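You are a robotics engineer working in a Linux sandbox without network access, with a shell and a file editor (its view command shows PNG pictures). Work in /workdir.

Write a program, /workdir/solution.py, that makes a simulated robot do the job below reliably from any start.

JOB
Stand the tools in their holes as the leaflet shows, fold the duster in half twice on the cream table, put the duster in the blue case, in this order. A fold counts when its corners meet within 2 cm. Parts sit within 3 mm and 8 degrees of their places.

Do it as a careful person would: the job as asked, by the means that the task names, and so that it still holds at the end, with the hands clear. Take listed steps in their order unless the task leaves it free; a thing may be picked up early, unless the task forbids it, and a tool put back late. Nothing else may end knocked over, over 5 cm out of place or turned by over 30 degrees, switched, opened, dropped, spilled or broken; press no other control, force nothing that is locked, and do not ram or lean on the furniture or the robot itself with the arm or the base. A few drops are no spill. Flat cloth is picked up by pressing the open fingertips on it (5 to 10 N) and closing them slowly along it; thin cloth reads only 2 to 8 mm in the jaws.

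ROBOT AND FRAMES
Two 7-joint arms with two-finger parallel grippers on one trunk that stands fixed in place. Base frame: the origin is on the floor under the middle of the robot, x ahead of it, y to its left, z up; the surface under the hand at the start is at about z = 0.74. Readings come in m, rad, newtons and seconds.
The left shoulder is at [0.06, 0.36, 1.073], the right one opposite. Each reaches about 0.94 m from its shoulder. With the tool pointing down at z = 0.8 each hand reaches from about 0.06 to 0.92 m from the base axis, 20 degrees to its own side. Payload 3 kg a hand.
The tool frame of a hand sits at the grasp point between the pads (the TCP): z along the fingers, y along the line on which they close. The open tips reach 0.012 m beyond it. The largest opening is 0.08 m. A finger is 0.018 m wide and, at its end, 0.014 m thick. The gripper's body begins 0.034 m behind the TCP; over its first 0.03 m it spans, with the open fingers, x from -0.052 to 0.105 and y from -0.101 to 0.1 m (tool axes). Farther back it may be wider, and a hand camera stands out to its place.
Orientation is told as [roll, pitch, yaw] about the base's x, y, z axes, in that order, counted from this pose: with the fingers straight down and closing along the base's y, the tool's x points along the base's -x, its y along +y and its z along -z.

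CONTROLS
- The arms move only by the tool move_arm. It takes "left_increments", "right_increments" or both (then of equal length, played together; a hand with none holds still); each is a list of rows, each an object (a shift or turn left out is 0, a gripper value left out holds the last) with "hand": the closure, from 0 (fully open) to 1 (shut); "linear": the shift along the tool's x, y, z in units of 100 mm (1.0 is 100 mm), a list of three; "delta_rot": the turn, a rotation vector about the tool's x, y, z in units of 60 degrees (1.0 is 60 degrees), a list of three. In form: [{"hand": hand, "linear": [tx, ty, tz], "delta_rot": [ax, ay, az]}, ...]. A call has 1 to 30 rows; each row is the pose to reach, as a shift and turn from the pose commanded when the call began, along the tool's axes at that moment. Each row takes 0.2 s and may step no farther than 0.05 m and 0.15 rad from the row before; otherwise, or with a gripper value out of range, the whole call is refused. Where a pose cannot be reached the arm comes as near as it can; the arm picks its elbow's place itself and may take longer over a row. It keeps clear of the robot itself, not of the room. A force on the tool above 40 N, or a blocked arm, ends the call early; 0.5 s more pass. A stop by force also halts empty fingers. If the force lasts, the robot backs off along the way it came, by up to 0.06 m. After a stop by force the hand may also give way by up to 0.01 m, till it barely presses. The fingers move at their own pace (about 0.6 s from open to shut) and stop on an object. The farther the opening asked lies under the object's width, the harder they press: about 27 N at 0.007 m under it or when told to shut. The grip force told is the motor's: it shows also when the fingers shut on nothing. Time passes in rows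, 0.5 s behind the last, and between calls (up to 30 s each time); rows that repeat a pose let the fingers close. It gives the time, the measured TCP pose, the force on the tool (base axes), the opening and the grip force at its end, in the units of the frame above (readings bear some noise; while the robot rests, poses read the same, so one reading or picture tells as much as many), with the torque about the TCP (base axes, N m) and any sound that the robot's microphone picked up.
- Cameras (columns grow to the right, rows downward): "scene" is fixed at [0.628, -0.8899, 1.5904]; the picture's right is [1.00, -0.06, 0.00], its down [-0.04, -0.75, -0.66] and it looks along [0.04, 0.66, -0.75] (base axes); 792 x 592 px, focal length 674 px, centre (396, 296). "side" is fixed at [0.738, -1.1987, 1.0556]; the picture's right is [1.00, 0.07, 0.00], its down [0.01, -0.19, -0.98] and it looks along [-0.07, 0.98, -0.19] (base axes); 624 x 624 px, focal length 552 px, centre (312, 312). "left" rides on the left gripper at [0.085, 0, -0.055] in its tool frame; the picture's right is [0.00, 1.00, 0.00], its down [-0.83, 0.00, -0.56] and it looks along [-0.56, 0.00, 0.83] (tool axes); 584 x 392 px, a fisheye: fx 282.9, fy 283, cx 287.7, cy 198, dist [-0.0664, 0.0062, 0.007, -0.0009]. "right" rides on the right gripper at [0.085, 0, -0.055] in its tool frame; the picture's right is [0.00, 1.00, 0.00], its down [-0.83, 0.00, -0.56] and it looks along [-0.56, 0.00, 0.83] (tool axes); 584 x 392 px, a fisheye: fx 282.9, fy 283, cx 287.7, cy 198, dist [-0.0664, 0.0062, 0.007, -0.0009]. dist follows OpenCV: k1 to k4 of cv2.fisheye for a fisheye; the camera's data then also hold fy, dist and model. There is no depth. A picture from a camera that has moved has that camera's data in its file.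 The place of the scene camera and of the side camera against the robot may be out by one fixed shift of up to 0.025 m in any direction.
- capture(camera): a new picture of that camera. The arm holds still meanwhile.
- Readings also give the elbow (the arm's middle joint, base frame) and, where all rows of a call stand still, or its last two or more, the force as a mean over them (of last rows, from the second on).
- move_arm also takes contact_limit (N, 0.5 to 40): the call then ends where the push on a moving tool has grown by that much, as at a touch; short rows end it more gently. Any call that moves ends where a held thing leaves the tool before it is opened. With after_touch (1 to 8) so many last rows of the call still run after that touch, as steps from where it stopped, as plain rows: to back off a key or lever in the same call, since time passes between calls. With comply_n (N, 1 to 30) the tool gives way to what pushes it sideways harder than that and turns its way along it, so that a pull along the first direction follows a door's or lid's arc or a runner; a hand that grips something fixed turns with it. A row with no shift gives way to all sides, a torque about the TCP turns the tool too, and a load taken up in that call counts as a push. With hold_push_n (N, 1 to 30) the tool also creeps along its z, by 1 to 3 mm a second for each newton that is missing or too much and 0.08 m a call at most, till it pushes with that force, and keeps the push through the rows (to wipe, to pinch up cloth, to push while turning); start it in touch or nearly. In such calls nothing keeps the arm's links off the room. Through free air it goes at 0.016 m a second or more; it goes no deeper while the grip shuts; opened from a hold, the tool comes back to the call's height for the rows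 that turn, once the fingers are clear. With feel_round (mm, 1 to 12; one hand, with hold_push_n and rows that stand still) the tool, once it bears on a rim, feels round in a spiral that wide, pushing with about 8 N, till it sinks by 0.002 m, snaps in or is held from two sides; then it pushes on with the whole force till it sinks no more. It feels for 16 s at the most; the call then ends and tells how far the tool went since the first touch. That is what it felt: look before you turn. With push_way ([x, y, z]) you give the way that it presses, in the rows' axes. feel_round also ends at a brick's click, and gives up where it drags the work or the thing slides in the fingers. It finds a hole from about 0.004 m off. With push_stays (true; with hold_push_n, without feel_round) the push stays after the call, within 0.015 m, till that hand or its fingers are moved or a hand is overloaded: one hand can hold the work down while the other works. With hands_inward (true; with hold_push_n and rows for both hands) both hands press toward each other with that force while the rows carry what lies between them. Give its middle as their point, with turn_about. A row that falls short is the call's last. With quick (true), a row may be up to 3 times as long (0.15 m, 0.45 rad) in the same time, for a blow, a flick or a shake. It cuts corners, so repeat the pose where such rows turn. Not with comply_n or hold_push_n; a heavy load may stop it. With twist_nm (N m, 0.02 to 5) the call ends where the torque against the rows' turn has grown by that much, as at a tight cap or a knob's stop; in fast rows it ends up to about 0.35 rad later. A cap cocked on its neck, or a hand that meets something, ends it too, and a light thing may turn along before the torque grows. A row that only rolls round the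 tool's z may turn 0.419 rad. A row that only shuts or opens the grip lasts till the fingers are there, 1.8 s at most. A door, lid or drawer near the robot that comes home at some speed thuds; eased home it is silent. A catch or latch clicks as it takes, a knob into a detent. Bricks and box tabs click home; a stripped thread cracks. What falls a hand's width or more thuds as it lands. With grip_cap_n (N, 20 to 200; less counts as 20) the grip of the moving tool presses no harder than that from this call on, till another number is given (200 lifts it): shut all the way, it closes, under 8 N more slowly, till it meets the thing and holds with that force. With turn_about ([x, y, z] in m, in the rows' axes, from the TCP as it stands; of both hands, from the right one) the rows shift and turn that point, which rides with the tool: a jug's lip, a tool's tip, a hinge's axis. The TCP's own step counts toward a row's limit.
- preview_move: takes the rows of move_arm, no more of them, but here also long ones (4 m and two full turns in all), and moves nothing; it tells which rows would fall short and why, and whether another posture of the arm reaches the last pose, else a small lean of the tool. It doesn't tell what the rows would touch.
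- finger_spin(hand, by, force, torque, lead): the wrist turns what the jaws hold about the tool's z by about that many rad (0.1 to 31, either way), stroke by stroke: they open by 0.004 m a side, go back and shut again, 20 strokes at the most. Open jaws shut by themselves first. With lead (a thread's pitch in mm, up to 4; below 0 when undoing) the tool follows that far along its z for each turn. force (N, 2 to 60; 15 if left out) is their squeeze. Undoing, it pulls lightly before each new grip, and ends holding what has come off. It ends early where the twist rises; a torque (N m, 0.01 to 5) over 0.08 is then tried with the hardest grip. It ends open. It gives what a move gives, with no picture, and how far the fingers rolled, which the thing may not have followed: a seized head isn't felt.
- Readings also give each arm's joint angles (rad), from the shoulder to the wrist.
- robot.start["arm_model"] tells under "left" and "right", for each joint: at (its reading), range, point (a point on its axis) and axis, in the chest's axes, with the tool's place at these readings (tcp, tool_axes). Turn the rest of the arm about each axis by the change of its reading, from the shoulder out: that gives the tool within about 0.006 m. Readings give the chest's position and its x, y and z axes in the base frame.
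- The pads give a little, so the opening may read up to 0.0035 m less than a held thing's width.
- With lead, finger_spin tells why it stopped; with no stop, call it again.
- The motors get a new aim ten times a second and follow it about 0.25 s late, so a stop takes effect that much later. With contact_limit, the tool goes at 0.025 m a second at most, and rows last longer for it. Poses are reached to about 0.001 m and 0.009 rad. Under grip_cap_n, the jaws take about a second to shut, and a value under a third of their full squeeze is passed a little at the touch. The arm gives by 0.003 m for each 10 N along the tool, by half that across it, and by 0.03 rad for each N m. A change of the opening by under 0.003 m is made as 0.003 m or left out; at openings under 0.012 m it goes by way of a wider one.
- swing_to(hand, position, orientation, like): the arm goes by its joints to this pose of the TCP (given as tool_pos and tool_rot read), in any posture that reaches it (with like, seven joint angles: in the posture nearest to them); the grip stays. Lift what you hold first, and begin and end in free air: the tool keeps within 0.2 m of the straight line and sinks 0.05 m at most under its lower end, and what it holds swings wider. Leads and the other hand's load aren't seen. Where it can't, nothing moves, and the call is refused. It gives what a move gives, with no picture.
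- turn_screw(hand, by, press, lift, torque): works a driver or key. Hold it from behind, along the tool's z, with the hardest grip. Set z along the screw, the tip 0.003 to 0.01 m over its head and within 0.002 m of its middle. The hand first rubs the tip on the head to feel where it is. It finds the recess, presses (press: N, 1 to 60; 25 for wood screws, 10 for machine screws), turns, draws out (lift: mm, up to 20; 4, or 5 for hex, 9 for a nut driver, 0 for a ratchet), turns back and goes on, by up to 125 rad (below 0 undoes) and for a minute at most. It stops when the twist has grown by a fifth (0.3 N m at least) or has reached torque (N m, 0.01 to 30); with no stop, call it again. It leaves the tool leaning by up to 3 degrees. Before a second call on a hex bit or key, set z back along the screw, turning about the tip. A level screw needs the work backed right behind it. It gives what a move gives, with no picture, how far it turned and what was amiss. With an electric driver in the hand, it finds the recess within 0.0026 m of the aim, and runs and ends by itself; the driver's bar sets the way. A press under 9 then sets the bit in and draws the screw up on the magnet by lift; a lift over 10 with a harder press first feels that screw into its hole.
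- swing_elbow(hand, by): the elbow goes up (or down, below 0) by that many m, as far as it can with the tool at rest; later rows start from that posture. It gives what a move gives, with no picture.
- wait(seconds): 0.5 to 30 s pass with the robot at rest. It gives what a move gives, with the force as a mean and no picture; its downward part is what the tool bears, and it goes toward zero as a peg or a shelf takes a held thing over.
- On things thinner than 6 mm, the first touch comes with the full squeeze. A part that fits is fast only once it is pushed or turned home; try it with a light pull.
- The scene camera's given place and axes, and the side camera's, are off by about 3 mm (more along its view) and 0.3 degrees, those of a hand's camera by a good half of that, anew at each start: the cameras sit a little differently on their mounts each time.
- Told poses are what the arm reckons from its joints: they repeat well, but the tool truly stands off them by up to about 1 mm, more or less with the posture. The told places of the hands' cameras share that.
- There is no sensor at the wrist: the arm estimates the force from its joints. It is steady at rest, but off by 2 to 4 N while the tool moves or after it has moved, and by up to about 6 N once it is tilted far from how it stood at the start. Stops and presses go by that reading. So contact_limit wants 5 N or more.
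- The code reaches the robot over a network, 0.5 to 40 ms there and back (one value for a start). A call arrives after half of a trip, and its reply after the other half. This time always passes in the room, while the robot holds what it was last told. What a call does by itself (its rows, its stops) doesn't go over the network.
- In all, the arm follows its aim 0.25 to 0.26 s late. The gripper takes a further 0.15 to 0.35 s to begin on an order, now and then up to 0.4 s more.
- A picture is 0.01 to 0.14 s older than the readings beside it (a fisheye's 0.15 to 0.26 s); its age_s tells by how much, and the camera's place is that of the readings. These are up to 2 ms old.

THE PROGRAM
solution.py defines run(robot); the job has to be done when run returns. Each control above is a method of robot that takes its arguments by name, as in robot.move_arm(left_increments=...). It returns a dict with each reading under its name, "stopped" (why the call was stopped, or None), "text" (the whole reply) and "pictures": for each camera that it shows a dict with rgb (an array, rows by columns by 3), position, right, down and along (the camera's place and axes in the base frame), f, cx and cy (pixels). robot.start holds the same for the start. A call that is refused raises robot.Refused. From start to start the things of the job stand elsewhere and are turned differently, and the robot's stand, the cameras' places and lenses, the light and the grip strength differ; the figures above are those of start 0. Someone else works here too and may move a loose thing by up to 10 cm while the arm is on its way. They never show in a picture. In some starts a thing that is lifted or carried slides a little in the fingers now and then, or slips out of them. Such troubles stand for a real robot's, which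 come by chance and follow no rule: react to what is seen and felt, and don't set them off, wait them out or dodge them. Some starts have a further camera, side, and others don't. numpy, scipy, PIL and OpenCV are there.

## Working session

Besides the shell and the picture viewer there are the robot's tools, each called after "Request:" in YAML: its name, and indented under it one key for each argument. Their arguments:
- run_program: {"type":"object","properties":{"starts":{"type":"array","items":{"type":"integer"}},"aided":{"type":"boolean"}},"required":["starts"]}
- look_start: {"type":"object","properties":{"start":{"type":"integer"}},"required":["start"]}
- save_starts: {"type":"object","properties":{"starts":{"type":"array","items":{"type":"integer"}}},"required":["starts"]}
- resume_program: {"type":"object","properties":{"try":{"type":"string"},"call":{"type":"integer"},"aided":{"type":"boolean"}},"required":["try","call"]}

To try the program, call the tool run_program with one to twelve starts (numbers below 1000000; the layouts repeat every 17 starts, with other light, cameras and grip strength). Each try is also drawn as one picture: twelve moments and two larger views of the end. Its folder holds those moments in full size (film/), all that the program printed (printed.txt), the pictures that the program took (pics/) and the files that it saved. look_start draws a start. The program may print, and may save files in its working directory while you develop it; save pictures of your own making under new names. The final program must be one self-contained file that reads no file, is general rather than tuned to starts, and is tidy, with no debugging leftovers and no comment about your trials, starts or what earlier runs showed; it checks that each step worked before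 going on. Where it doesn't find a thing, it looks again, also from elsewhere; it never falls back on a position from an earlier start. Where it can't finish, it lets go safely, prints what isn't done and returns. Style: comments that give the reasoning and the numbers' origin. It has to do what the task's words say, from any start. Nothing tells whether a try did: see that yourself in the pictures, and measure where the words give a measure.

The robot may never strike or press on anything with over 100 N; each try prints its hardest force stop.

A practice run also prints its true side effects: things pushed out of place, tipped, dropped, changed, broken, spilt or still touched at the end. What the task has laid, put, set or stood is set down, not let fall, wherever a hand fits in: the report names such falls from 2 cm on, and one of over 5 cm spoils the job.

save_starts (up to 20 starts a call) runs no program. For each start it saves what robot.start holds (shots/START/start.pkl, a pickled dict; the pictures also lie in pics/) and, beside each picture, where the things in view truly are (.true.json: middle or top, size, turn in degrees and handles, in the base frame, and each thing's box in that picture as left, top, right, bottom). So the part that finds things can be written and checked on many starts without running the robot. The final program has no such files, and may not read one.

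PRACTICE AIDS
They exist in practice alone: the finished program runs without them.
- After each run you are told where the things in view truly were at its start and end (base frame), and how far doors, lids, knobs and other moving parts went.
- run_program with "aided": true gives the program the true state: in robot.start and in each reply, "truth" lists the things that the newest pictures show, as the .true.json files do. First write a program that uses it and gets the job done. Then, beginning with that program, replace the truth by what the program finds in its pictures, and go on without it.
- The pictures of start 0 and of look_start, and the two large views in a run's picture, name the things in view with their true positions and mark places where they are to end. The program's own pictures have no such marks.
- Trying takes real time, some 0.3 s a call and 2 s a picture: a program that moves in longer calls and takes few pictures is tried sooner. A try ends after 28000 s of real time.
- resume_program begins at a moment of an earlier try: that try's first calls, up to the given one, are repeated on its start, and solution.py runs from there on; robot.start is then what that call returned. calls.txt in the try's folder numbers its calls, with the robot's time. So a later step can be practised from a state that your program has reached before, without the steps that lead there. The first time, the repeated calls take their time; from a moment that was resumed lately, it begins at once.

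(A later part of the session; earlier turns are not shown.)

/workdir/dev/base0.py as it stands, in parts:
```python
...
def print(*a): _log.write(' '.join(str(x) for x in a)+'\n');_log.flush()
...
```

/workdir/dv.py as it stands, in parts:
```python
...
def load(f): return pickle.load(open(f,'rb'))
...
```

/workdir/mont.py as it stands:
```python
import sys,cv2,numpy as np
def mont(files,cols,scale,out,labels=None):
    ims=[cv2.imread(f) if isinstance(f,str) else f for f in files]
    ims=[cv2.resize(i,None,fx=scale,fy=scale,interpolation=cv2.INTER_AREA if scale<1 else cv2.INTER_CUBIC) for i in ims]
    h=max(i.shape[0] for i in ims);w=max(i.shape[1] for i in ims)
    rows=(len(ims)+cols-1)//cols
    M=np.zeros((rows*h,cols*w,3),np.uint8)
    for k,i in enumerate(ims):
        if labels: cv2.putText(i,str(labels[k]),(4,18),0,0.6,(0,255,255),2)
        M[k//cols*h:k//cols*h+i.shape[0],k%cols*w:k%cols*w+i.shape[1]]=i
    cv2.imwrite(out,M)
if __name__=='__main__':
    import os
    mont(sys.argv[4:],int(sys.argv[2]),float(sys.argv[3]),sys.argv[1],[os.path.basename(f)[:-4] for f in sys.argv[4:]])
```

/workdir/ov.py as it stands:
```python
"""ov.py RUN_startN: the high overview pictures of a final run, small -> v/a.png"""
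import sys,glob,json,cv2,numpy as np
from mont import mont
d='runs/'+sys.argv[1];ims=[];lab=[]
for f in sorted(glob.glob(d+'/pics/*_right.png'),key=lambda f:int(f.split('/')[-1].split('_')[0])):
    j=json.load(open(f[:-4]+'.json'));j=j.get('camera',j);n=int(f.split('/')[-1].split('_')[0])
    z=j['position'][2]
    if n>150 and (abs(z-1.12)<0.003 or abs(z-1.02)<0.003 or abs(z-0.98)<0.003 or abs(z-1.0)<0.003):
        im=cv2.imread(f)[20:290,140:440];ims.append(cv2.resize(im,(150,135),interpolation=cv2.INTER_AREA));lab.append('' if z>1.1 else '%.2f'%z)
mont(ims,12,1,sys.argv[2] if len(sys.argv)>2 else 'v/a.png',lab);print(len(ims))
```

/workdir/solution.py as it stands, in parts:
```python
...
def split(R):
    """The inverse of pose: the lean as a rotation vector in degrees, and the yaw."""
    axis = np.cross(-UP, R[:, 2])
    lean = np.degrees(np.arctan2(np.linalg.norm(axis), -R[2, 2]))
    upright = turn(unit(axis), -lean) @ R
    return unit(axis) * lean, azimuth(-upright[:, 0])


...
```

Request:
run_program:
  starts: [208,209,210,211,212,213,214,215,216,217,218,219]

```text
start 208: the program ran to its end; ended at 871 s after 452 calls; force stops 1, the hardest at 40 N; side effects: none; picture: runs/082_start208/film.png
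truly, at the start (base frame, m): blue case middle [0.447, -0.242, 0.753], turned -46.0 degrees; oiler middle [0.524, -0.049, 0.784], turned -44.0 degrees; drill chuck middle [0.635, -0.088, 0.766], turned 68.0 degrees; brass arbor middle [0.616, -0.138, 0.773], turned -44.0 degrees; chip brush middle [0.499, -0.025, 0.787], turned -44.0 degrees; marking crayon middle [0.595, -0.117, 0.781], turned -44.0 degrees; tommy bar middle [0.548, -0.073, 0.778], turned -44.0 degrees; duster middle [0.62, -0.355, 0.755], its own corners [[0.659, -0.246, 0.741], [0.687, -0.33, 0.741], [0.621, -0.457, 0.741], [0.51, -0.356, 0.741]], 33% lying open; cream table top [0.923, -0.47, 0.74], turned -45.0 degrees; blue case inside top [0.43, -0.258, 0.744], turned -46.0 degrees; tool block middle [0.558, -0.082, 0.749], turned -44.0 degrees
truly, at the end (base frame, m): blue case middle [0.446, -0.243, 0.753], turned -46.0 degrees; oiler middle [0.46, -0.125, 0.784], turned -93.0 degrees; drill chuck middle [0.485, -0.151, 0.772], turned -23.0 degrees; brass arbor middle [0.509, -0.175, 0.773], turned -65.0 degrees; chip brush middle [0.53, -0.195, 0.787], turned -16.0 degrees; marking crayon middle [0.549, -0.216, 0.781], turned 14.0 degrees; tommy bar middle [0.567, -0.234, 0.778], turned -56.0 degrees; duster middle [0.432, -0.258, 0.748], its own corners [[0.434, -0.157, 0.749], [0.435, -0.163, 0.747], [0.434, -0.162, 0.745], [0.441, -0.164, 0.751]], 25% lying open; cream table top [0.923, -0.47, 0.74], turned -45.0 degrees; blue case inside top [0.429, -0.259, 0.744], turned -46.0 degrees; tool block middle [0.558, -0.082, 0.749], turned -44.0 degrees; leaflet middle [0.941, -0.218, 0.873], turned -50.0 degrees
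The tools stand in their holes, and the duster lies folded in the case.

start 209: the program ran to its end; ended at 750 s after 377 calls; force stops 1, the hardest at 40 N; side effects: none; picture: runs/082_start209/film.png
truly, at the start (base frame, m): blue case middle [0.493, -0.043, 0.753], turned -39.0 degrees; oiler middle [0.631, 0.256, 0.778], turned -125.0 degrees; drill chuck middle [0.619, 0.073, 0.772], turned -45.0 degrees; brass arbor middle [0.7, 0.069, 0.767], turned -169.0 degrees; chip brush middle [0.547, 0.144, 0.787], turned -45.0 degrees; marking crayon middle [0.641, 0.05, 0.781], turned -45.0 degrees; tommy bar middle [0.596, 0.095, 0.778], turned -45.0 degrees; duster middle [0.705, -0.143, 0.759], its own corners [[0.704, -0.045, 0.741], [0.761, -0.122, 0.741], [0.708, -0.202, 0.741], [0.665, -0.069, 0.754]], 22% lying open; cream table top [0.958, -0.294, 0.74], turned -45.0 degrees; blue case inside top [0.479, -0.061, 0.744], turned -39.0 degrees; tool block middle [0.605, 0.086, 0.749], turned -45.0 degrees
truly, at the end (base frame, m): blue case middle [0.493, -0.047, 0.753], turned -42.0 degrees; oiler middle [0.499, 0.073, 0.784], turned -118.0 degrees; drill chuck middle [0.527, 0.047, 0.772], turned 81.0 degrees; brass arbor middle [0.551, 0.027, 0.773], turned 108.0 degrees; chip brush middle [0.574, 0.007, 0.787], turned -16.0 degrees; marking crayon middle [0.594, -0.011, 0.781], turned 22.0 degrees; tommy bar middle [0.613, -0.029, 0.778], turned 124.0 degrees; duster middle [0.471, -0.061, 0.749], its own corners [[0.468, 0.035, 0.746], [0.466, 0.037, 0.759], [0.47, 0.035, 0.759], [0.467, 0.033, 0.745]], 26% lying open; cream table top [0.958, -0.294, 0.74], turned -45.0 degrees; blue case inside top [0.478,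 -0.064, 0.744], turned -42.0 degrees; tool block middle [0.605, 0.086, 0.749], turned -45.0 degrees; leaflet middle [0.953, -0.06, 0.873], turned -44.0 degrees
The tools stand in their holes, and the duster lies folded in the case.

start 210: the program ran to its end; ended at 852 s after 422 calls; force stops 0; side effects: none; picture: runs/082_start210/film.png
truly, at the start (base frame, m): blue case middle [0.444, -0.255, 0.753], turned 57.0 degrees; oiler middle [0.454, -0.042, 0.778], turned -15.0 degrees; drill chuck middle [0.633, -0.075, 0.766], turned 101.0 degrees; brass arbor middle [0.527, -0.13, 0.767], turned 3.0 degrees; chip brush middle [0.477, 0.003, 0.787], turned -45.0 degrees; marking crayon middle [0.571, -0.091, 0.781], turned -45.0 degrees; tommy bar middle [0.525, -0.046, 0.778], turned -45.0 degrees; duster middle [0.665, -0.304, 0.76], its own corners [[0.668, -0.208, 0.745], [0.714, -0.284, 0.741], [0.705, -0.365, 0.768], [0.573, -0.279, 0.745]], 21% lying open; cream table top [0.887, -0.435, 0.74], turned -45.0 degrees; blue case inside top [0.463, -0.267, 0.744], turned 57.0 degrees; tool block middle [0.535, -0.055, 0.749], turned -45.0 degrees; leaflet middle [0.9, -0.15, 0.873], turned -47.0 degrees
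truly, at the end (base frame, m): blue case middle [0.448, -0.256, 0.753], turned 58.0 degrees; oiler middle [0.329, -0.27, 0.784], turned 105.0 degrees; drill chuck middle [0.349, -0.238, 0.772], turned -98.0 degrees; brass arbor middle [0.367, -0.211, 0.773], turned 154.0 degrees; chip brush middle [0.383, -0.186, 0.787], turned 83.0 degrees; marking crayon middle [0.397, -0.162, 0.781], turned 116.0 degrees; tommy bar middle [0.411, -0.14, 0.778], turned 116.0 degrees; duster middle [0.46, -0.27, 0.748], its own corners [[0.368, -0.297, 0.748], [0.366, -0.296, 0.745], [0.364, -0.29, 0.76], [0.367, -0.294, 0.758]], 26% lying open; cream table top [0.887, -0.435, 0.74], turned -45.0 degrees; blue case inside top [0.467, -0.269, 0.744], turned 58.0 degrees; tool block middle [0.535, -0.055, 0.749], turned -45.0 degrees
The tools stand in their holes, and the duster lies folded in the case.

start 211: the program ran to its end; ended at 2395 s after 1152 calls; force stops 1, the hardest at 40 N; side effects: none; picture: runs/082_start211/film.png
truly, at the start (base frame, m): blue case middle [0.496, -0.111, 0.753], turned -136.0 degrees; oiler middle [0.63, -0.042, 0.778], turned -89.0 degrees; drill chuck middle [0.566, 0.083, 0.766], turned -112.0 degrees; brass arbor middle [0.579, 0.135, 0.767], turned 46.0 degrees; chip brush middle [0.64, 0.12, 0.787], turned -53.0 degrees; marking crayon middle [0.72, 0.014, 0.781], turned -53.0 degrees; tommy bar middle [0.682, 0.065, 0.778], turned -53.0 degrees; duster middle [0.742, -0.255, 0.761], its own corners [[0.752, -0.153, 0.741], [0.797, -0.236, 0.741], [0.753, -0.326, 0.789], [0.679, -0.206, 0.75]], 22% lying open; cream table top [0.993, -0.329, 0.74], turned -45.0 degrees; blue case inside top [0.48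, -0.094, 0.744], turned -136.0 degrees; tool block middle [0.69, 0.055, 0.749], turned -53.0 degrees
truly, at the end (base frame, m): blue case middle [0.5, -0.114, 0.753], turned -137.0 degrees; oiler middle [0.619, -0.132, 0.784], turned -100.0 degrees; drill chuck middle [0.591, -0.157, 0.772], turned -133.0 degrees; brass arbor middle [0.567, -0.179, 0.773], turned -37.0 degrees; chip brush middle [0.545, -0.199, 0.787], turned -74.0 degrees; marking crayon middle [0.525, -0.218, 0.781], turned -65.0 degrees; tommy bar middle [0.506, -0.235, 0.778], turned -69.0 degrees; duster middle [0.481, -0.098, 0.749], its own corners [[0.578, -0.103, 0.755], [0.574, -0.098, 0.747], [0.577, -0.098, 0.749], [0.578, -0.1, 0.75]], 26% lying open; cream table top [0.993, -0.329, 0.74], turned -45.0 degrees; blue case inside top [0.485, -0.097, 0.744], turned -137.0 degrees; tool block middle [0.69, 0.055, 0.749], turned -53.0 degrees
The tools stand in their holes, and the duster lies folded in the case.

start 212: the program ran to its end; ended at 769 s after 388 calls; force stops 1, the hardest at 40 N; side effects: none; picture: runs/082_start212/film.png
truly, at the start (base frame, m): blue case middle [0.442, -0.234, 0.753], turned 143.0 degrees; oiler middle [0.424, -0.027, 0.778], turned 161.0 degrees; drill chuck middle [0.5, -0.062, 0.766], turned 56.0 degrees; brass arbor middle [0.599, -0.105, 0.767], turned -112.0 degrees; chip brush middle [0.522, 0.024, 0.787], turned -45.0 degrees; marking crayon middle [0.617, -0.069, 0.781], turned -45.0 degrees; tommy bar middle [0.572, -0.024, 0.778], turned -45.0 degrees; duster middle [0.624, -0.335, 0.756], its own corners [[0.644, -0.23, 0.749], [0.683, -0.308, 0.741], [0.647, -0.399, 0.741], [0.51, -0.345, 0.749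]], 32% lying open; cream table top [0.887, -0.435, 0.74], turned -45.0 degrees; blue case inside top [0.456, -0.216, 0.744], turned 143.0 degrees; tool block middle [0.581, -0.033, 0.749], turned -45.0 degrees
truly, at the end (base frame, m): blue case middle [0.441, -0.235, 0.753], turned 143.0 degrees; oiler middle [0.444, -0.355, 0.784], turned 120.0 degrees; drill chuck middle [0.415, -0.333, 0.772], turned -22.0 degrees; brass arbor middle [0.389, -0.313, 0.773], turned 128.0 degrees; chip brush middle [0.365, -0.295, 0.787], turned -119.0 degrees; marking crayon middle [0.343, -0.278, 0.781], turned -135.0 degrees; tommy bar middle [0.322, -0.262, 0.778], turned -114.0 degrees; duster middle [0.446, -0.214, 0.748], its own corners [[0.456, -0.313, 0.745], [0.448, -0.308, 0.75], [0.457, -0.315, 0.748], [0.453, -0.312, 0.746]], 26% lying open; cream table top [0.887, -0.435, 0.74], turned -45.0 degrees; blue case inside top [0.455, -0.217, 0.744], turned 143.0 degrees; tool block middle [0.582, -0.034, 0.749], turned -44.0 degrees
The tools stand in their holes, and the duster lies folded in the case.

start 213: the program ran to its end; ended at 738 s after 395 calls; force stops 2, the hardest at 40 N; side effects: none; picture: runs/082_start213/film.png
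truly, at the start (base frame, m): blue case middle [0.485, -0.133, 0.753], turned -35.0 degrees; oiler middle [0.594, 0.093, 0.778], turned 102.0 degrees; drill chuck middle [0.708, -0.003, 0.766], turned 119.0 degrees; brass arbor middle [0.641, 0.067, 0.767], turned 103.0 degrees; chip brush middle [0.546, 0.063, 0.787], turned -43.0 degrees; marking crayon middle [0.642, -0.029, 0.781], turned -43.0 degrees; tommy bar middle [0.596, 0.015, 0.778], turned -43.0 degrees; duster middle [0.707, -0.29, 0.761], its own corners [[0.717, -0.188, 0.741], [0.762, -0.271, 0.741], [0.718, -0.361, 0.789], [0.643, -0.241, 0.75]], 22% lying open; cream table top [0.958, -0.364, 0.74], turned -45.0 degrees; blue case inside top [0.472, -0.152, 0.744], turned -35.0 degrees; tool block middle [0.605, 0.006, 0.749], turned -43.0 degrees; leaflet middle [0.948, -0.114, 0.873], turned -40.0 degrees
truly, at the end (base frame, m): blue case middle [0.487, -0.133, 0.753], turned -37.0 degrees; oiler middle [0.482, -0.013, 0.784], turned 101.0 degrees; drill chuck middle [0.512, -0.035, 0.772], turned -164.0 degrees; brass arbor middle [0.539, -0.055, 0.773], turned 171.0 degrees; chip brush middle [0.562, -0.073, 0.787], turned -7.0 degrees; marking crayon middle [0.584, -0.09, 0.781], turned 35.0 degrees; tommy bar middle [0.605, -0.105, 0.778], turned -15.0 degrees; duster middle [0.474, -0.151, 0.748], its own corners [[0.463, -0.054, 0.753], [0.458, -0.055, 0.745], [0.461, -0.056, 0.747], [0.459, -0.051, 0.751]], 26% lying open; cream table top [0.958, -0.364, 0.74], turned -45.0 degrees; blue case inside top [0.473, -0.151, 0.744], turned -37.0 degrees; tool block middle [0.605, 0.006, 0.749], turned -43.0 degrees; leaflet middle [0.948, -0.114, 0.873], turned -40.0 degrees
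The tools stand in their holes, and the duster lies folded in the case.

start 214: the program ran to its end; ended at 2773 s after 1353 calls; force stops 4, the hardest at 40 N; side effects: none; picture: runs/082_start214/film.png
truly, at the start (base frame, m): blue case middle [0.512, -0.219, 0.753], turned 124.0 degrees; oiler middle [0.572, -0.022, 0.784], turned -45.0 degrees; drill chuck middle [0.697, -0.062, 0.766], turned 108.0 degrees; brass arbor middle [0.627, -0.013, 0.767], turned -116.0 degrees; chip brush middle [0.547, 0.003, 0.787], turned -45.0 degrees; marking crayon middle [0.641, -0.091, 0.781], turned -45.0 degrees; tommy bar middle [0.596, -0.046, 0.778], turned -45.0 degrees; duster middle [0.707, -0.361, 0.761], its own corners [[0.717, -0.259, 0.741], [0.762, -0.341, 0.741], [0.718, -0.431, 0.789], [0.643, -0.312, 0.75]], 22% lying open; cream table top [0.958, -0.435, 0.74], turned -45.0 degrees; blue case inside top [0.531, -0.206, 0.744], turned 124.0 degrees; tool block middle [0.605, -0.055, 0.749], turned -45.0 degrees
truly, at the end (base frame, m): blue case middle [0.515, -0.221, 0.753], turned 127.0 degrees; oiler middle [0.485, -0.336, 0.784], turned -121.0 degrees; drill chuck middle [0.462, -0.307, 0.772], turned 176.0 degrees; brass arbor middle [0.443, -0.28, 0.773], turned -1.0 degrees; chip brush middle [0.425, -0.256, 0.787], turned -137.0 degrees; marking crayon middle [0.409, -0.235, 0.781], turned -143.0 degrees; tommy bar middle [0.393, -0.214, 0.778], turned -151.0 degrees; duster middle [0.531, -0.213, 0.748], its own corners [[0.515, -0.308, 0.758], [0.518, -0.309, 0.745], [0.516, -0.306, 0.747], [0.521, -0.306, 0.756]], 26% lying open; cream table top [0.958, -0.435, 0.74], turned -45.0 degrees; blue case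 inside top [0.533, -0.207, 0.744], turned 127.0 degrees; tool block middle [0.605, -0.055, 0.749], turned -45.0 degrees
The tools stand in their holes, and the duster lies folded in the case.

start 215: the program ran to its end; ended at 1069 s after 559 calls; force stops 0; side effects: none; picture: runs/082_start215/film.png
truly, at the start (base frame, m): blue case middle [0.486, -0.056, 0.753], turned -49.0 degrees; oiler middle [0.595, 0.219, 0.778], turned -130.0 degrees; drill chuck middle [0.619, 0.073, 0.772], turned -45.0 degrees; brass arbor middle [0.686, 0.084, 0.767], turned 135.0 degrees; chip brush middle [0.547, 0.144, 0.787], turned -45.0 degrees; marking crayon middle [0.641, 0.05, 0.781], turned -45.0 degrees; tommy bar middle [0.596, 0.095, 0.778], turned -45.0 degrees; duster middle [0.717, -0.157, 0.763], its own corners [[0.711, -0.062, 0.755], [0.773, -0.138, 0.741], [0.732, -0.224, 0.741], [0.668, -0.1, 0.756]], 21% lying open; cream table top [0.958, -0.293, 0.74], turned -45.0 degrees; blue case inside top [0.468, -0.071, 0.744], turned -49.0 degrees; tool block middle [0.605, 0.086, 0.749], turned -45.0 degrees
truly, at the end (base frame, m): blue case middle [0.491, -0.057, 0.753], turned -51.0 degrees; oiler middle [0.516, 0.06, 0.784], turned -142.0 degrees; drill chuck middle [0.539, 0.032, 0.772], turned 66.0 degrees; brass arbor middle [0.56, 0.005, 0.773], turned -96.0 degrees; chip brush middle [0.579, -0.018, 0.787], turned -25.0 degrees; marking crayon middle [0.596, -0.039, 0.781], turned 13.0 degrees; tommy bar middle [0.612, -0.058, 0.778], turned 84.0 degrees; duster middle [0.476, -0.073, 0.748], its own corners [[0.487, 0.024, 0.745], [0.487, 0.023, 0.746], [0.487, 0.028, 0.747], [0.493, 0.023, 0.752]], 27% lying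 open; cream table top [0.958, -0.293, 0.74], turned -45.0 degrees; blue case inside top [0.473, -0.071, 0.744], turned -51.0 degrees; tool block middle [0.605, 0.086, 0.749], turned -45.0 degrees; leaflet middle [0.955, -0.041, 0.873], turned -50.0 degrees
The tools stand in their holes, and the duster lies folded in the case.

start 216: the program ran to its end; ended at 857 s after 439 calls; force stops 1, the hardest at 40 N; side effects: none; picture: runs/082_start216/film.png
truly, at the start (base frame, m): blue case middle [0.524, -0.264, 0.753], turned 28.0 degrees; oiler middle [0.615, 0.007, 0.778], turned 110.0 degrees; drill chuck middle [0.655, 0.162, 0.766], turned -138.0 degrees; brass arbor middle [0.537, -0.043, 0.767], turned 15.0 degrees; chip brush middle [0.547, 0.003, 0.787], turned -45.0 degrees; marking crayon middle [0.641, -0.091, 0.781], turned -45.0 degrees; tommy bar middle [0.596, -0.046, 0.778], turned -45.0 degrees; duster middle [0.703, -0.373, 0.757], its own corners [[0.716, -0.259, 0.741], [0.762, -0.342, 0.741], [0.719, -0.459, 0.744], [0.599, -0.395, 0.777]], 27% lying open; cream table top [0.958, -0.435, 0.74], turned -45.0 degrees; blue case inside top [0.534, -0.284, 0.744], turned 28.0 degrees; tool block middle [0.605, -0.055, 0.749], turned -45.0 degrees
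truly, at the end (base frame, m): blue case middle [0.522, -0.266, 0.753], turned 29.0 degrees; oiler middle [0.412, -0.221, 0.784], turned 111.0 degrees; drill chuck middle [0.444, -0.202, 0.772], turned -167.0 degrees; brass arbor middle [0.473, -0.187, 0.773], turned 5.0 degrees; chip brush middle [0.5, -0.173, 0.787], turned 54.0 degrees; marking crayon middle [0.523, -0.16, 0.781], turned 105.0 degrees; tommy bar middle [0.545, -0.146, 0.778], turned 97.0 degrees; duster middle [0.534, -0.286, 0.748], its own corners [[0.441, -0.256, 0.745], [0.445, -0.252, 0.745], [0.441, -0.255, 0.753], [0.447, -0.252, 0.756]], 26% lying open; cream table top [0.958, -0.435, 0.74], turned -45.0 degrees; blue case inside top [0.533, -0.286, 0.744], turned 29.0 degrees; tool block middle [0.605, -0.055, 0.749], turned -45.0 degrees
The tools stand in their holes, and the duster lies folded in the case.

start 217: the program ran to its end; ended at 6976 s after 3297 calls; force stops 2, the hardest at 40 N; side effects: none; picture: runs/082_start217/film.png
truly, at the start (base frame, m): blue case middle [0.422, -0.237, 0.753], turned -139.0 degrees; oiler middle [0.452, 0.031, 0.778], turned 130.0 degrees; drill chuck middle [0.501, -0.078, 0.766], turned -36.0 degrees; brass arbor middle [0.464, -0.056, 0.767], turned -145.0 degrees; chip brush middle [0.519, 0.008, 0.787], turned -43.0 degrees; marking crayon middle [0.617, -0.083, 0.781], turned -43.0 degrees; tommy bar middle [0.57, -0.039, 0.778], turned -43.0 degrees; duster middle [0.614, -0.311, 0.757], its own corners [[0.618, -0.195, 0.741], [0.674, -0.277, 0.742], [0.608, -0.371, 0.741], [0.523, -0.328, 0.741]], 28% lying open; cream table top [0.887, -0.435, 0.74], turned -45.0 degrees; blue case inside top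 [0.406, -0.22, 0.744], turned -139.0 degrees; tool block middle [0.579, -0.048, 0.749], turned -43.0 degrees; leaflet middle [0.886, -0.203, 0.873], turned -46.0 degrees
truly, at the end (base frame, m): blue case middle [0.422, -0.239, 0.753], turned -139.0 degrees; oiler middle [0.54, -0.259, 0.784], turned 127.0 degrees; drill chuck middle [0.513, -0.284, 0.772], turned -99.0 degrees; brass arbor middle [0.488, -0.305, 0.773], turned -174.0 degrees; chip brush middle [0.465, -0.325, 0.787], turned -73.0 degrees; marking crayon middle [0.445, -0.343, 0.781], turned -60.0 degrees; tommy bar middle [0.424, -0.36, 0.778], turned -72.0 degrees; duster middle [0.411, -0.212, 0.749], its own corners [[0.507, -0.219, 0.751], [0.51, -0.215, 0.76], [0.507, -0.214, 0.761], [0.503, -0.216, 0.748]], 26% lying open; cream table top [0.887, -0.435, 0.74], turned -45.0 degrees; blue case inside top [0.407, -0.221, 0.744], turned -139.0 degrees; tool block middle [0.579, -0.048, 0.749], turned -43.0 degrees; leaflet middle [0.886, -0.203, 0.873], turned -46.0 degrees
The tools stand in their holes, and the duster lies folded in the case.

start 218: the program ran to its end; ended at 1352 s after 691 calls; force stops 0; side effects: none; picture: runs/082_start218/film.png
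truly, at the start (base frame, m): blue case middle [0.594, -0.139, 0.753], turned -50.0 degrees; oiler middle [0.663, 0.123, 0.778], turned 77.0 degrees; drill chuck middle [0.695, 0.072, 0.766], turned -57.0 degrees; brass arbor middle [0.494, -0.049, 0.767], turned -24.0 degrees; chip brush middle [0.618, 0.074, 0.787], turned -45.0 degrees; marking crayon middle [0.712, -0.021, 0.781], turned -45.0 degrees; tommy bar middle [0.667, 0.025, 0.778], turned -45.0 degrees; duster middle [0.749, -0.279, 0.757], its own corners [[0.754, -0.169, 0.741], [0.81, -0.247, 0.741], [0.743, -0.344, 0.741], [0.667, -0.258, 0.764]], 25% lying open; cream table top [1.029, -0.364, 0.74], turned -45.0 degrees; blue case inside top [0.576, -0.153, 0.744], turned -50.0 degrees; tool block middle [0.676, 0.016, 0.749], turned -45.0 degrees
truly, at the end (base frame, m): blue case middle [0.596, -0.137, 0.753], turned -50.0 degrees; oiler middle [0.62, -0.02, 0.784], turned 60.0 degrees; drill chuck middle [0.644, -0.049, 0.772], turned -175.0 degrees; brass arbor middle [0.664, -0.074, 0.773], turned 16.0 degrees; chip brush middle [0.684, -0.097, 0.787], turned -16.0 degrees; marking crayon middle [0.701, -0.118, 0.781], turned -26.0 degrees; tommy bar middle [0.717, -0.137, 0.778], turned 49.0 degrees; duster middle [0.579, -0.146, 0.749], its own corners [[0.588, -0.045, 0.753], [0.589, -0.052, 0.745], [0.592, -0.052, 0.747], [0.587, -0.043, 0.749]], 26% lying open; cream table top [1.029, -0.364, 0.74], turned -45.0 degrees; blue case inside top [0.578, -0.152, 0.744], turned -50.0 degrees; tool block middle [0.676, 0.016, 0.749], turned -45.0 degrees; leaflet middle [1.038, -0.128, 0.873], turned -42.0 degrees
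The tools stand in their holes, and the duster lies folded in the case.

start 219: the program ran to its end; ended at 778 s after 387 calls; force stops 1, the hardest at 40 N; side effects: none; picture: runs/082_start219/film.png
truly, at the start (base frame, m): blue case middle [0.442, -0.19, 0.753], turned 47.0 degrees; oiler middle [0.52, -0.06, 0.778], turned 115.0 degrees; drill chuck middle [0.478, -0.011, 0.766], turned 33.0 degrees; brass arbor middle [0.568, -0.104, 0.767], turned -39.0 degrees; chip brush middle [0.521, 0.024, 0.787], turned -45.0 degrees; marking crayon middle [0.615, -0.071, 0.781], turned -45.0 degrees; tommy bar middle [0.57, -0.025, 0.778], turned -45.0 degrees; duster middle [0.631, -0.319, 0.758], its own corners [[0.645, -0.204, 0.744], [0.694, -0.287, 0.741], [0.608, -0.371, 0.741], [0.58, -0.264, 0.75]], 28% lying open; cream table top [0.923, -0.4, 0.74], turned -45.0 degrees; blue case inside top [0.459, -0.206, 0.744], turned 47.0 degrees; tool block middle [0.579, -0.035, 0.749], turned -45.0 degrees
truly, at the end (base frame, m): blue case middle [0.443, -0.194, 0.753], turned 47.0 degrees; oiler middle [0.324, -0.185, 0.784], turned 117.0 degrees; drill chuck middle [0.349, -0.158, 0.772], turned 174.0 degrees; brass arbor middle [0.371, -0.134, 0.773], turned 110.0 degrees; chip brush middle [0.392, -0.113, 0.787], turned 73.0 degrees; marking crayon middle [0.41, -0.093, 0.781], turned 116.0 degrees; tommy bar middle [0.427, -0.073, 0.778], turned 114.0 degrees; duster middle [0.466, -0.206, 0.748], its own corners [[0.367, -0.212, 0.756], [0.369, -0.21, 0.745], [0.368, -0.211, 0.747], [0.367, -0.21, 0.75]], 26% lying open; cream table top [0.923, -0.4, 0.74], turned -45.0 degrees; blue case inside top [0.46, -0.209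, 0.744], turned 47.0 degrees; tool block middle [0.579, -0.035, 0.749], turned -45.0 degrees
The tools stand in their holes, and the duster lies folded in the case.
```

```bash
cd /workdir; cat > /tmp/e.py <<'E'
import numpy as np
# start: (case xy, yaw, tools, corners)
D={208:((0.446,-0.243),-46,[[0.46,-0.125,0.784],[0.485,-0.151,0.772],[0.509,-0.175,0.773],[0.53,-0.195,0.787],[0.549,-0.216,0.781],[0.567,-0.234,0.778]],[[0.434,-0.157,0.749],[0.435,-0.163,0.747],[0.434,-0.162,0.745],[0.441,-0.164,0.751]]),
209:((0.493,-0.047),-42,[[0.499,0.073,0.784],[0.527,0.047,0.772],[0.551,0.027,0.773],[0.574,0.007,0.787],[0.594,-0.011,0.781],[0.613,-0.029,0.778]],[[0.468,0.035,0.746],[0.466,0.037,0.759],[0.47,0.035,0.759],[0.467,0.033,0.745]]),
210:((0.448,-0.256),58,[[0.329,-0.27,0.784],[0.349,-0.238,0.772],[0.367,-0.211,0.773],[0.383,-0.186,0.787],[0.397,-0.162,0.781],[0.411,-0.14,0.778]],[[0.368,-0.297,0.748],[0.366,-0.296,0.745],[0.364,-0.29,0.76],[0.367,-0.294,0.758]]),
211:((0.5,-0.114),-137,[[0.619,-0.132,0.784],[0.591,-0.157,0.772],[0.567,-0.179,0.773],[0.545,-0.199,0.787],[0.525,-0.218,0.781],[0.506,-0.235,0.778]],[[0.578,-0.103,0.755],[0.574,-0.098,0.747],[0.577,-0.098,0.749],[0.578,-0.1,0.75]]),
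212:((0.441,-0.235),143,[[0.444,-0.355,0.784],[0.415,-0.333,0.772],[0.389,-0.313,0.773],[0.365,-0.295,0.787],[0.343,-0.278,0.781],[0.322,-0.262,0.778]],[[0.456,-0.313,0.745],[0.448,-0.308,0.75],[0.457,-0.315,0.748],[0.453,-0.312,0.746]]),
213:((0.487,-0.133),-37,[[0.482,-0.013,0.784],[0.512,-0.035,0.772],[0.539,-0.055,0.773],[0.562,-0.073,0.787],[0.584,-0.09,0.781],[0.605,-0.105,0.778]],[[0.463,-0.054,0.753],[0.458,-0.055,0.745],[0.461,-0.056,0.747],[0.459,-0.051,0.751]]),
214:((0.515,-0.221),127,[[0.485,-0.336,0.784],[0.462,-0.307,0.772],[0.443,-0.28,0.773],[0.425,-0.256,0.787],[0.409,-0.235,0.781],[0.393,-0.214,0.778]],[[0.515,-0.308,0.758],[0.518,-0.309,0.745],[0.516,-0.306,0.747],[0.521,-0.306,0.756]]),
215:((0.491,-0.057),-51,[[0.516,0.06,0.784],[0.539,0.032,0.772],[0.56,0.005,0.773],[0.579,-0.018,0.787],[0.596,-0.039,0.781],[0.612,-0.058,0.778]],[[0.487,0.024,0.745],[0.487,0.023,0.746],[0.487,0.028,0.747],[0.493,0.023,0.752]]),
216:((0.522,-0.266),29,[[0.412,-0.221,0.784],[0.444,-0.202,0.772],[0.473,-0.187,0.773],[0.5,-0.173,0.787],[0.523,-0.16,0.781],[0.545,-0.146,0.778]],[[0.441,-0.256,0.745],[0.445,-0.252,0.745],[0.441,-0.255,0.753],[0.447,-0.252,0.756]]),
217:((0.422,-0.239),-139,[[0.54,-0.259,0.784],[0.513,-0.284,0.772],[0.488,-0.305,0.773],[0.465,-0.325,0.787],[0.445,-0.343,0.781],[0.424,-0.36,0.778]],[[0.507,-0.219,0.751],[0.51,-0.215,0.76],[0.507,-0.214,0.761],[0.503,-0.216,0.748]]),
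218:((0.596,-0.137),-50,[[0.62,-0.02,0.784],[0.644,-0.049,0.772],[0.664,-0.074,0.773],[0.684,-0.097,0.787],[0.701,-0.118,0.781],[0.717,-0.137,0.778]],[[0.588,-0.045,0.753],[0.589,-0.052,0.745],[0.592,-0.052,0.747],[0.587,-0.043,0.749]]),
219:((0.443,-0.194),47,[[0.324,-0.185,0.784],[0.349,-0.158,0.772],[0.371,-0.134,0.773],[0.392,-0.113,0.787],[0.41,-0.093,0.781],[0.427,-0.073,0.778]],[[0.367,-0.212,0.756],[0.369,-0.21,0.745],[0.368,-0.211,0.747],[0.367,-0.21,0.75]])}
HX=np.array([-0.0757,-0.0386,-0.0054,0.0247,0.0518,0.0778])
for s,(c,yaw,T,C) in D.items():
    a=np.radians(yaw);R=np.array([[np.cos(a),np.sin(a)],[-np.sin(a),np.cos(a)]]);xy=(np.array(T)[:,:2]-c)@R.T
    C=np.array(C)*1000
    print(s,'corners 3D %.1f xy %.1f'%(np.linalg.norm(C[:,None]-C,axis=2).max(),np.linalg.norm(C[:,None,:2]-C[:,:2],axis=2).max()),'tools off mm',np.round(np.hypot(xy[:,0]-HX,xy[:,1]-0.093)*1e3,1))
E
python /tmp/e.py; python ov.py 082_start217
```

```text
208 corners 3D 10.1 xy 9.9 tools off mm [1.1 1.1 0.5 1.2 0.4 0.4]
209 corners 3D 14.6 xy 4.5 tools off mm [0.2 1.  1.3 1.5 1.6 0.9]
210 corners 3D 16.3 xy 8.1 tools off mm [0.9 1.5 0.8 0.8 0.9 1. ]
211 corners 3D 10.2 xy 6.4 tools off mm [1.6 1.5 0.8 0.4 0.9 0.5]
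212 corners 3D 11.6 xy 11.4 tools off mm [1.5 1.  0.6 0.7 0.7 1. ]
213 corners 3D 9.5 xy 5.4 tools off mm [0.5 0.5 0.6 0.9 0.4 0.6]
214 corners 3D 13.4 xy 6.3 tools off mm [1.9 2.1 1.6 1.5 0.8 1.2]
215 corners 3D 9.3 xy 7.8 tools off mm [0.5 0.5 0.7 0.4 0.3 1. ]
216 corners 3D 13.2 xy 7.2 tools off mm [1.3 1.6 0.9 1.5 0.9 0.9]
217 corners 3D 13.9 xy 7.1 tools off mm [0.5 0.9 1.1 0.7 1.1 0.4]
218 corners 3D 10.7 xy 10.3 tools off mm [1.6 2.1 0.9 1.2 1.2 0.3]
219 corners 3D 11.4 xy 2.8 tools off mm [1.1 0.9 0.6 0.5 0.4 1.2]
243
```

View /workdir/v/a.png

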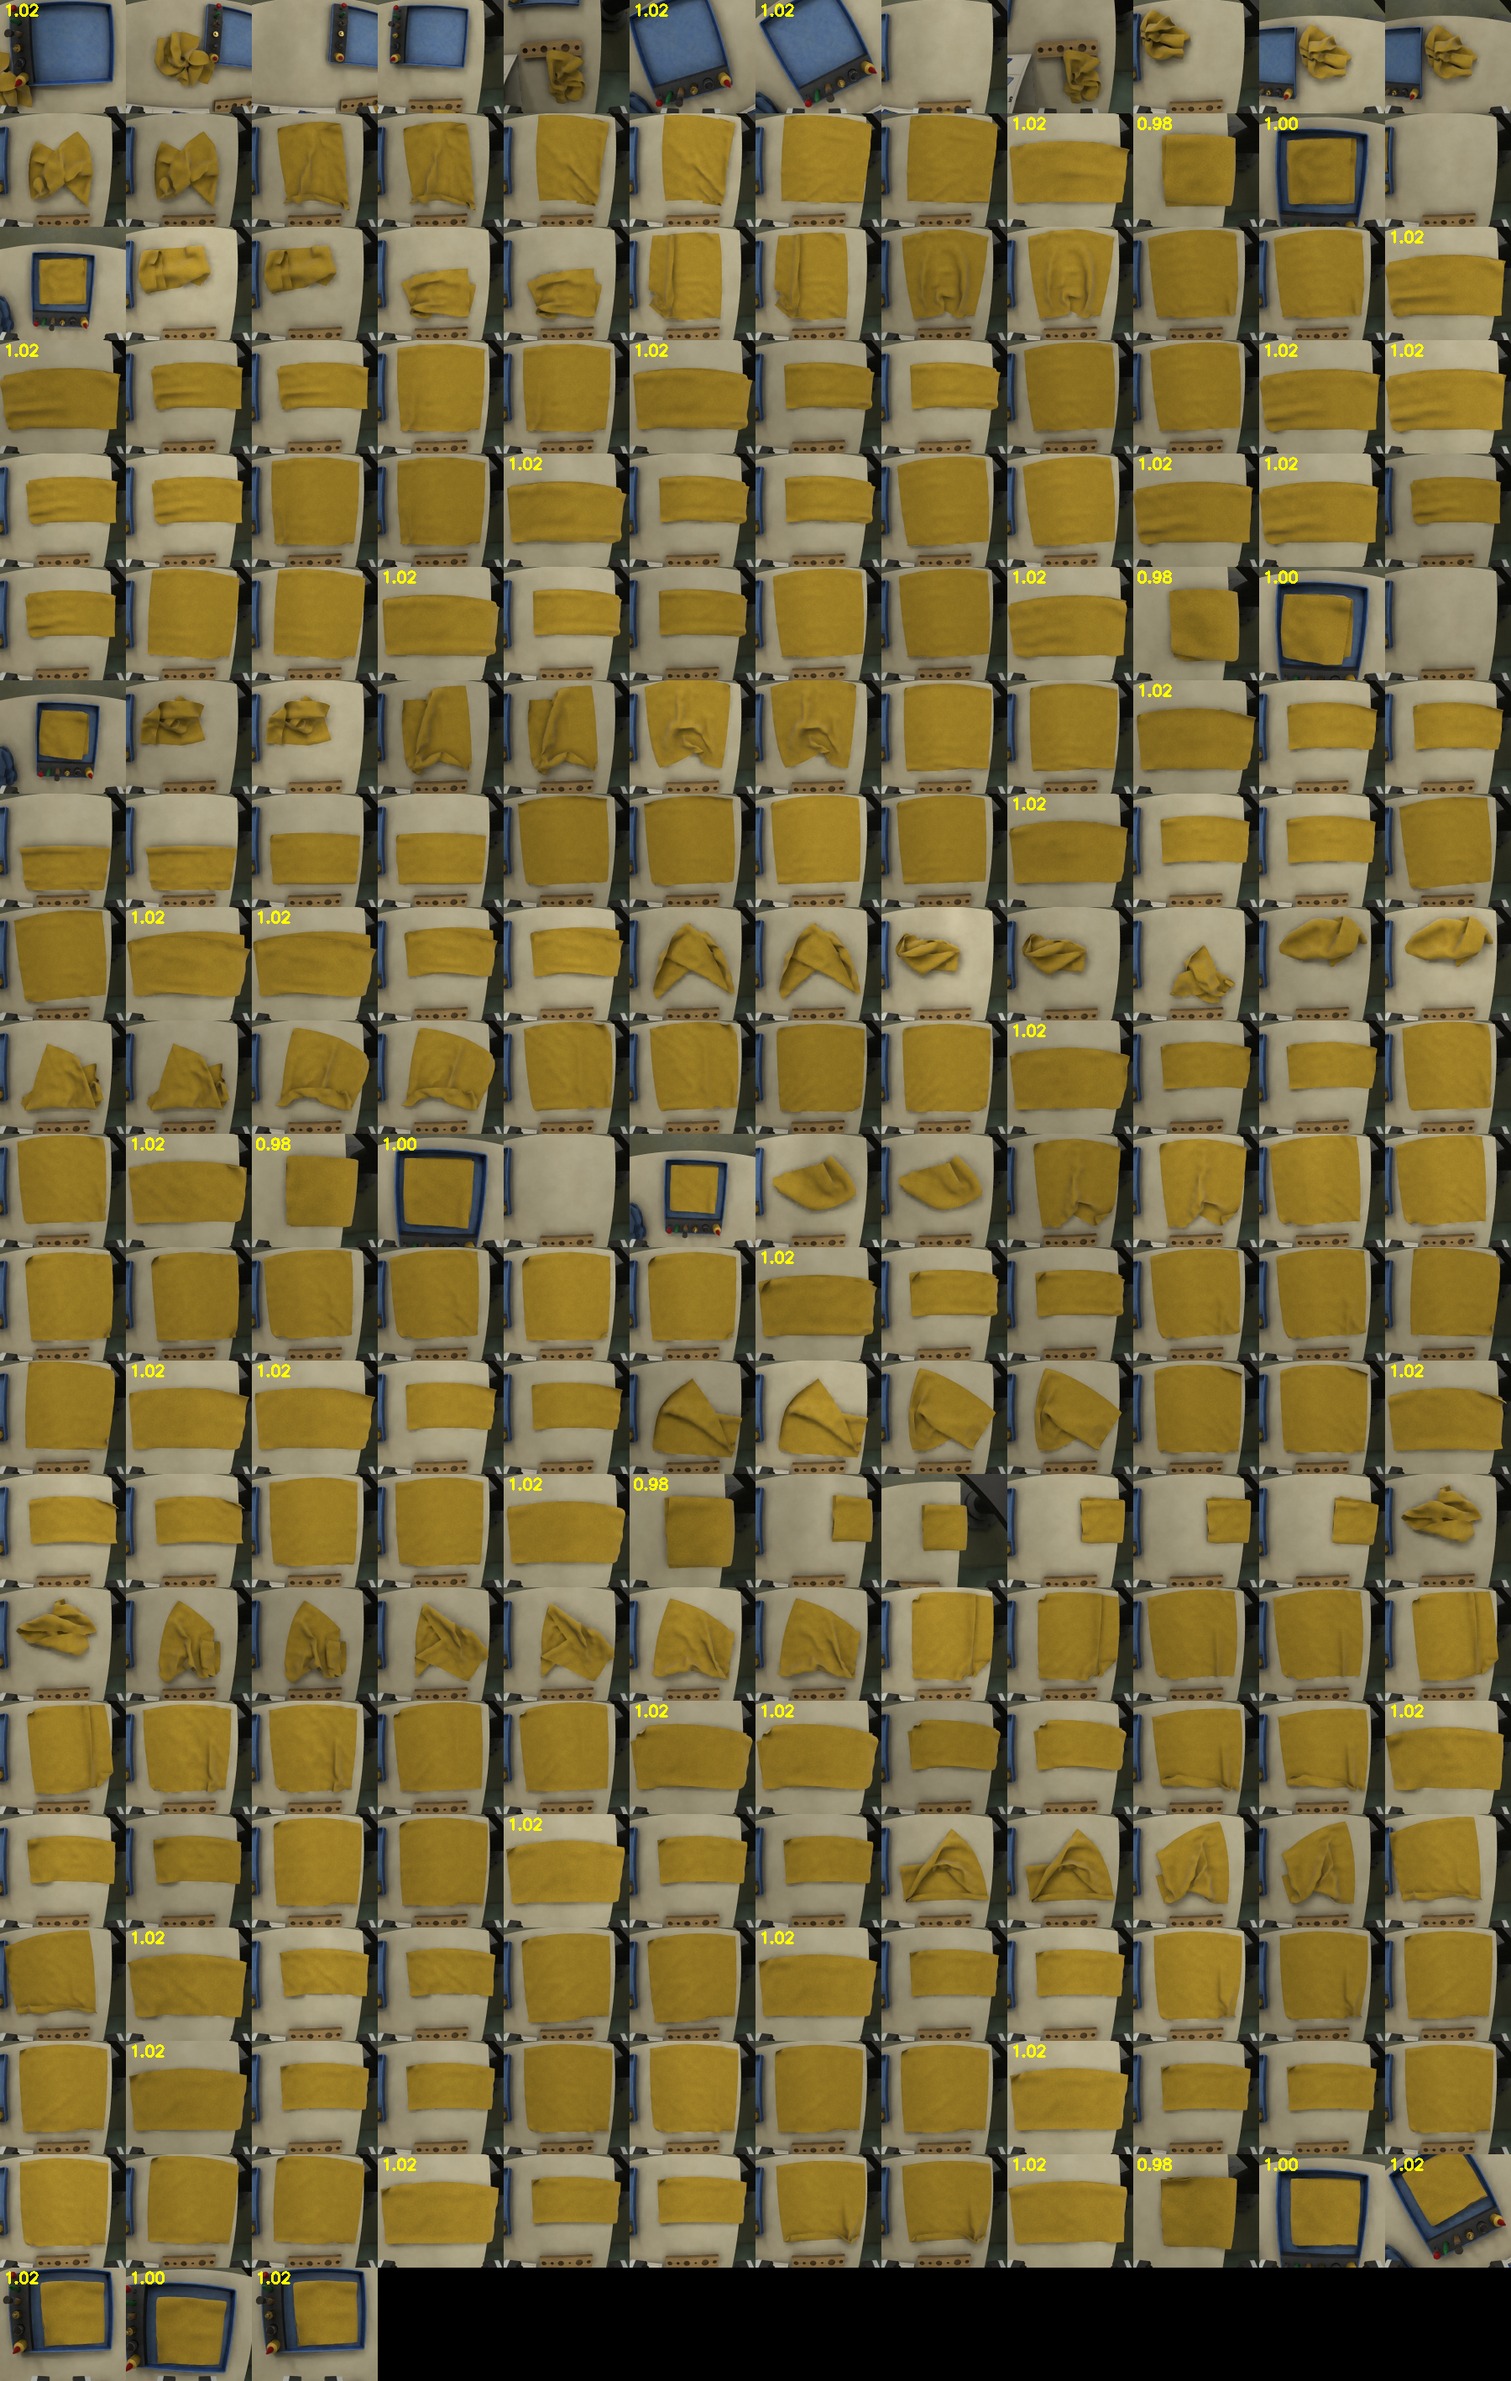

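```bash
cd /workdir; cat > /tmp/a.py <<'E'
import glob,json,os
for d in sorted(glob.glob('runs/082_*')):
    fs=sorted(glob.glob(d+'/pics/*_right.json'),key=lambda f:int(f.split('/')[-1].split('_')[0]))[1:]
    z=[json.load(open(f))['position'][2] for f in fs];n=[int(f.split('/')[-1].split('_')[0]) for f in fs]
    k=next(i for i,x in enumerate(z) if i>15 and abs(x-1.12)<0.004)
    folds=sum(1 for i in range(k,len(z)) if abs(z[i]-1.02)<0.003 and abs(z[i-1]-1.12)>-1 and i+1<len(z) and i<len(z)-8 and i>k+6 and abs(z[i-1]-1.02)>0.003 and any(abs(y-1.12)<0.004 for y in z[i-3:i]))
    print(d[5:],'tool-phase pictures',k,'calls',n[k],'folds~',folds,' '.join('%.2f'%x for x in z[8:k]) if k>29 else '')
E
python /tmp/a.py; cmp solution.py dev/final_082.py && cmp solution.py runs/082_start208/solution.py && echo same; grep -n -i "run 0\|start [0-9]\|trial\|debug\|TODO" solution.py
```

```text
082_start208 tool-phase pictures 28 calls 180 folds~ 1 
082_start209 tool-phase pictures 28 calls 183 folds~ 1 
082_start210 tool-phase pictures 28 calls 186 folds~ 1 
082_start211 tool-phase pictures 28 calls 179 folds~ 6 
082_start212 tool-phase pictures 28 calls 182 folds~ 1 
082_start213 tool-phase pictures 28 calls 183 folds~ 1 
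082_start214 tool-phase pictures 28 calls 186 folds~ 11 
082_start215 tool-phase pictures 28 calls 177 folds~ 4 
082_start216 tool-phase pictures 35 calls 231 folds~ 1 0.92 0.92 0.95 0.92 0.92 0.92 0.92 0.92 0.92 1.10 0.92 0.92 0.97 0.92 0.92 0.95 0.92 0.92 0.96 0.92 0.92 0.91 0.92 0.92 0.91 1.02 0.96
082_start217 tool-phase pictures 30 calls 188 folds~ 26 0.92 0.92 0.95 0.92 0.92 0.90 1.02 0.96 0.92 0.92 0.93 0.92 0.92 0.95 0.92 0.92 0.91 0.92 0.92 0.91 1.02 0.96
082_start218 tool-phase pictures 45 calls 274 folds~ 2 0.92 0.92 0.92 0.92 0.95 0.92 0.92 0.94 0.92 0.92 0.93 0.92 0.92 0.96 0.92 0.92 0.91 0.92 0.92 0.91 1.02 0.95 0.92 0.92 0.92 0.92 1.02 1.05 1.04 0.92 0.92 1.10 0.92 0.92 0.98 1.02 0.96
082_start219 tool-phase pictures 28 calls 181 folds~ 1 
same
```

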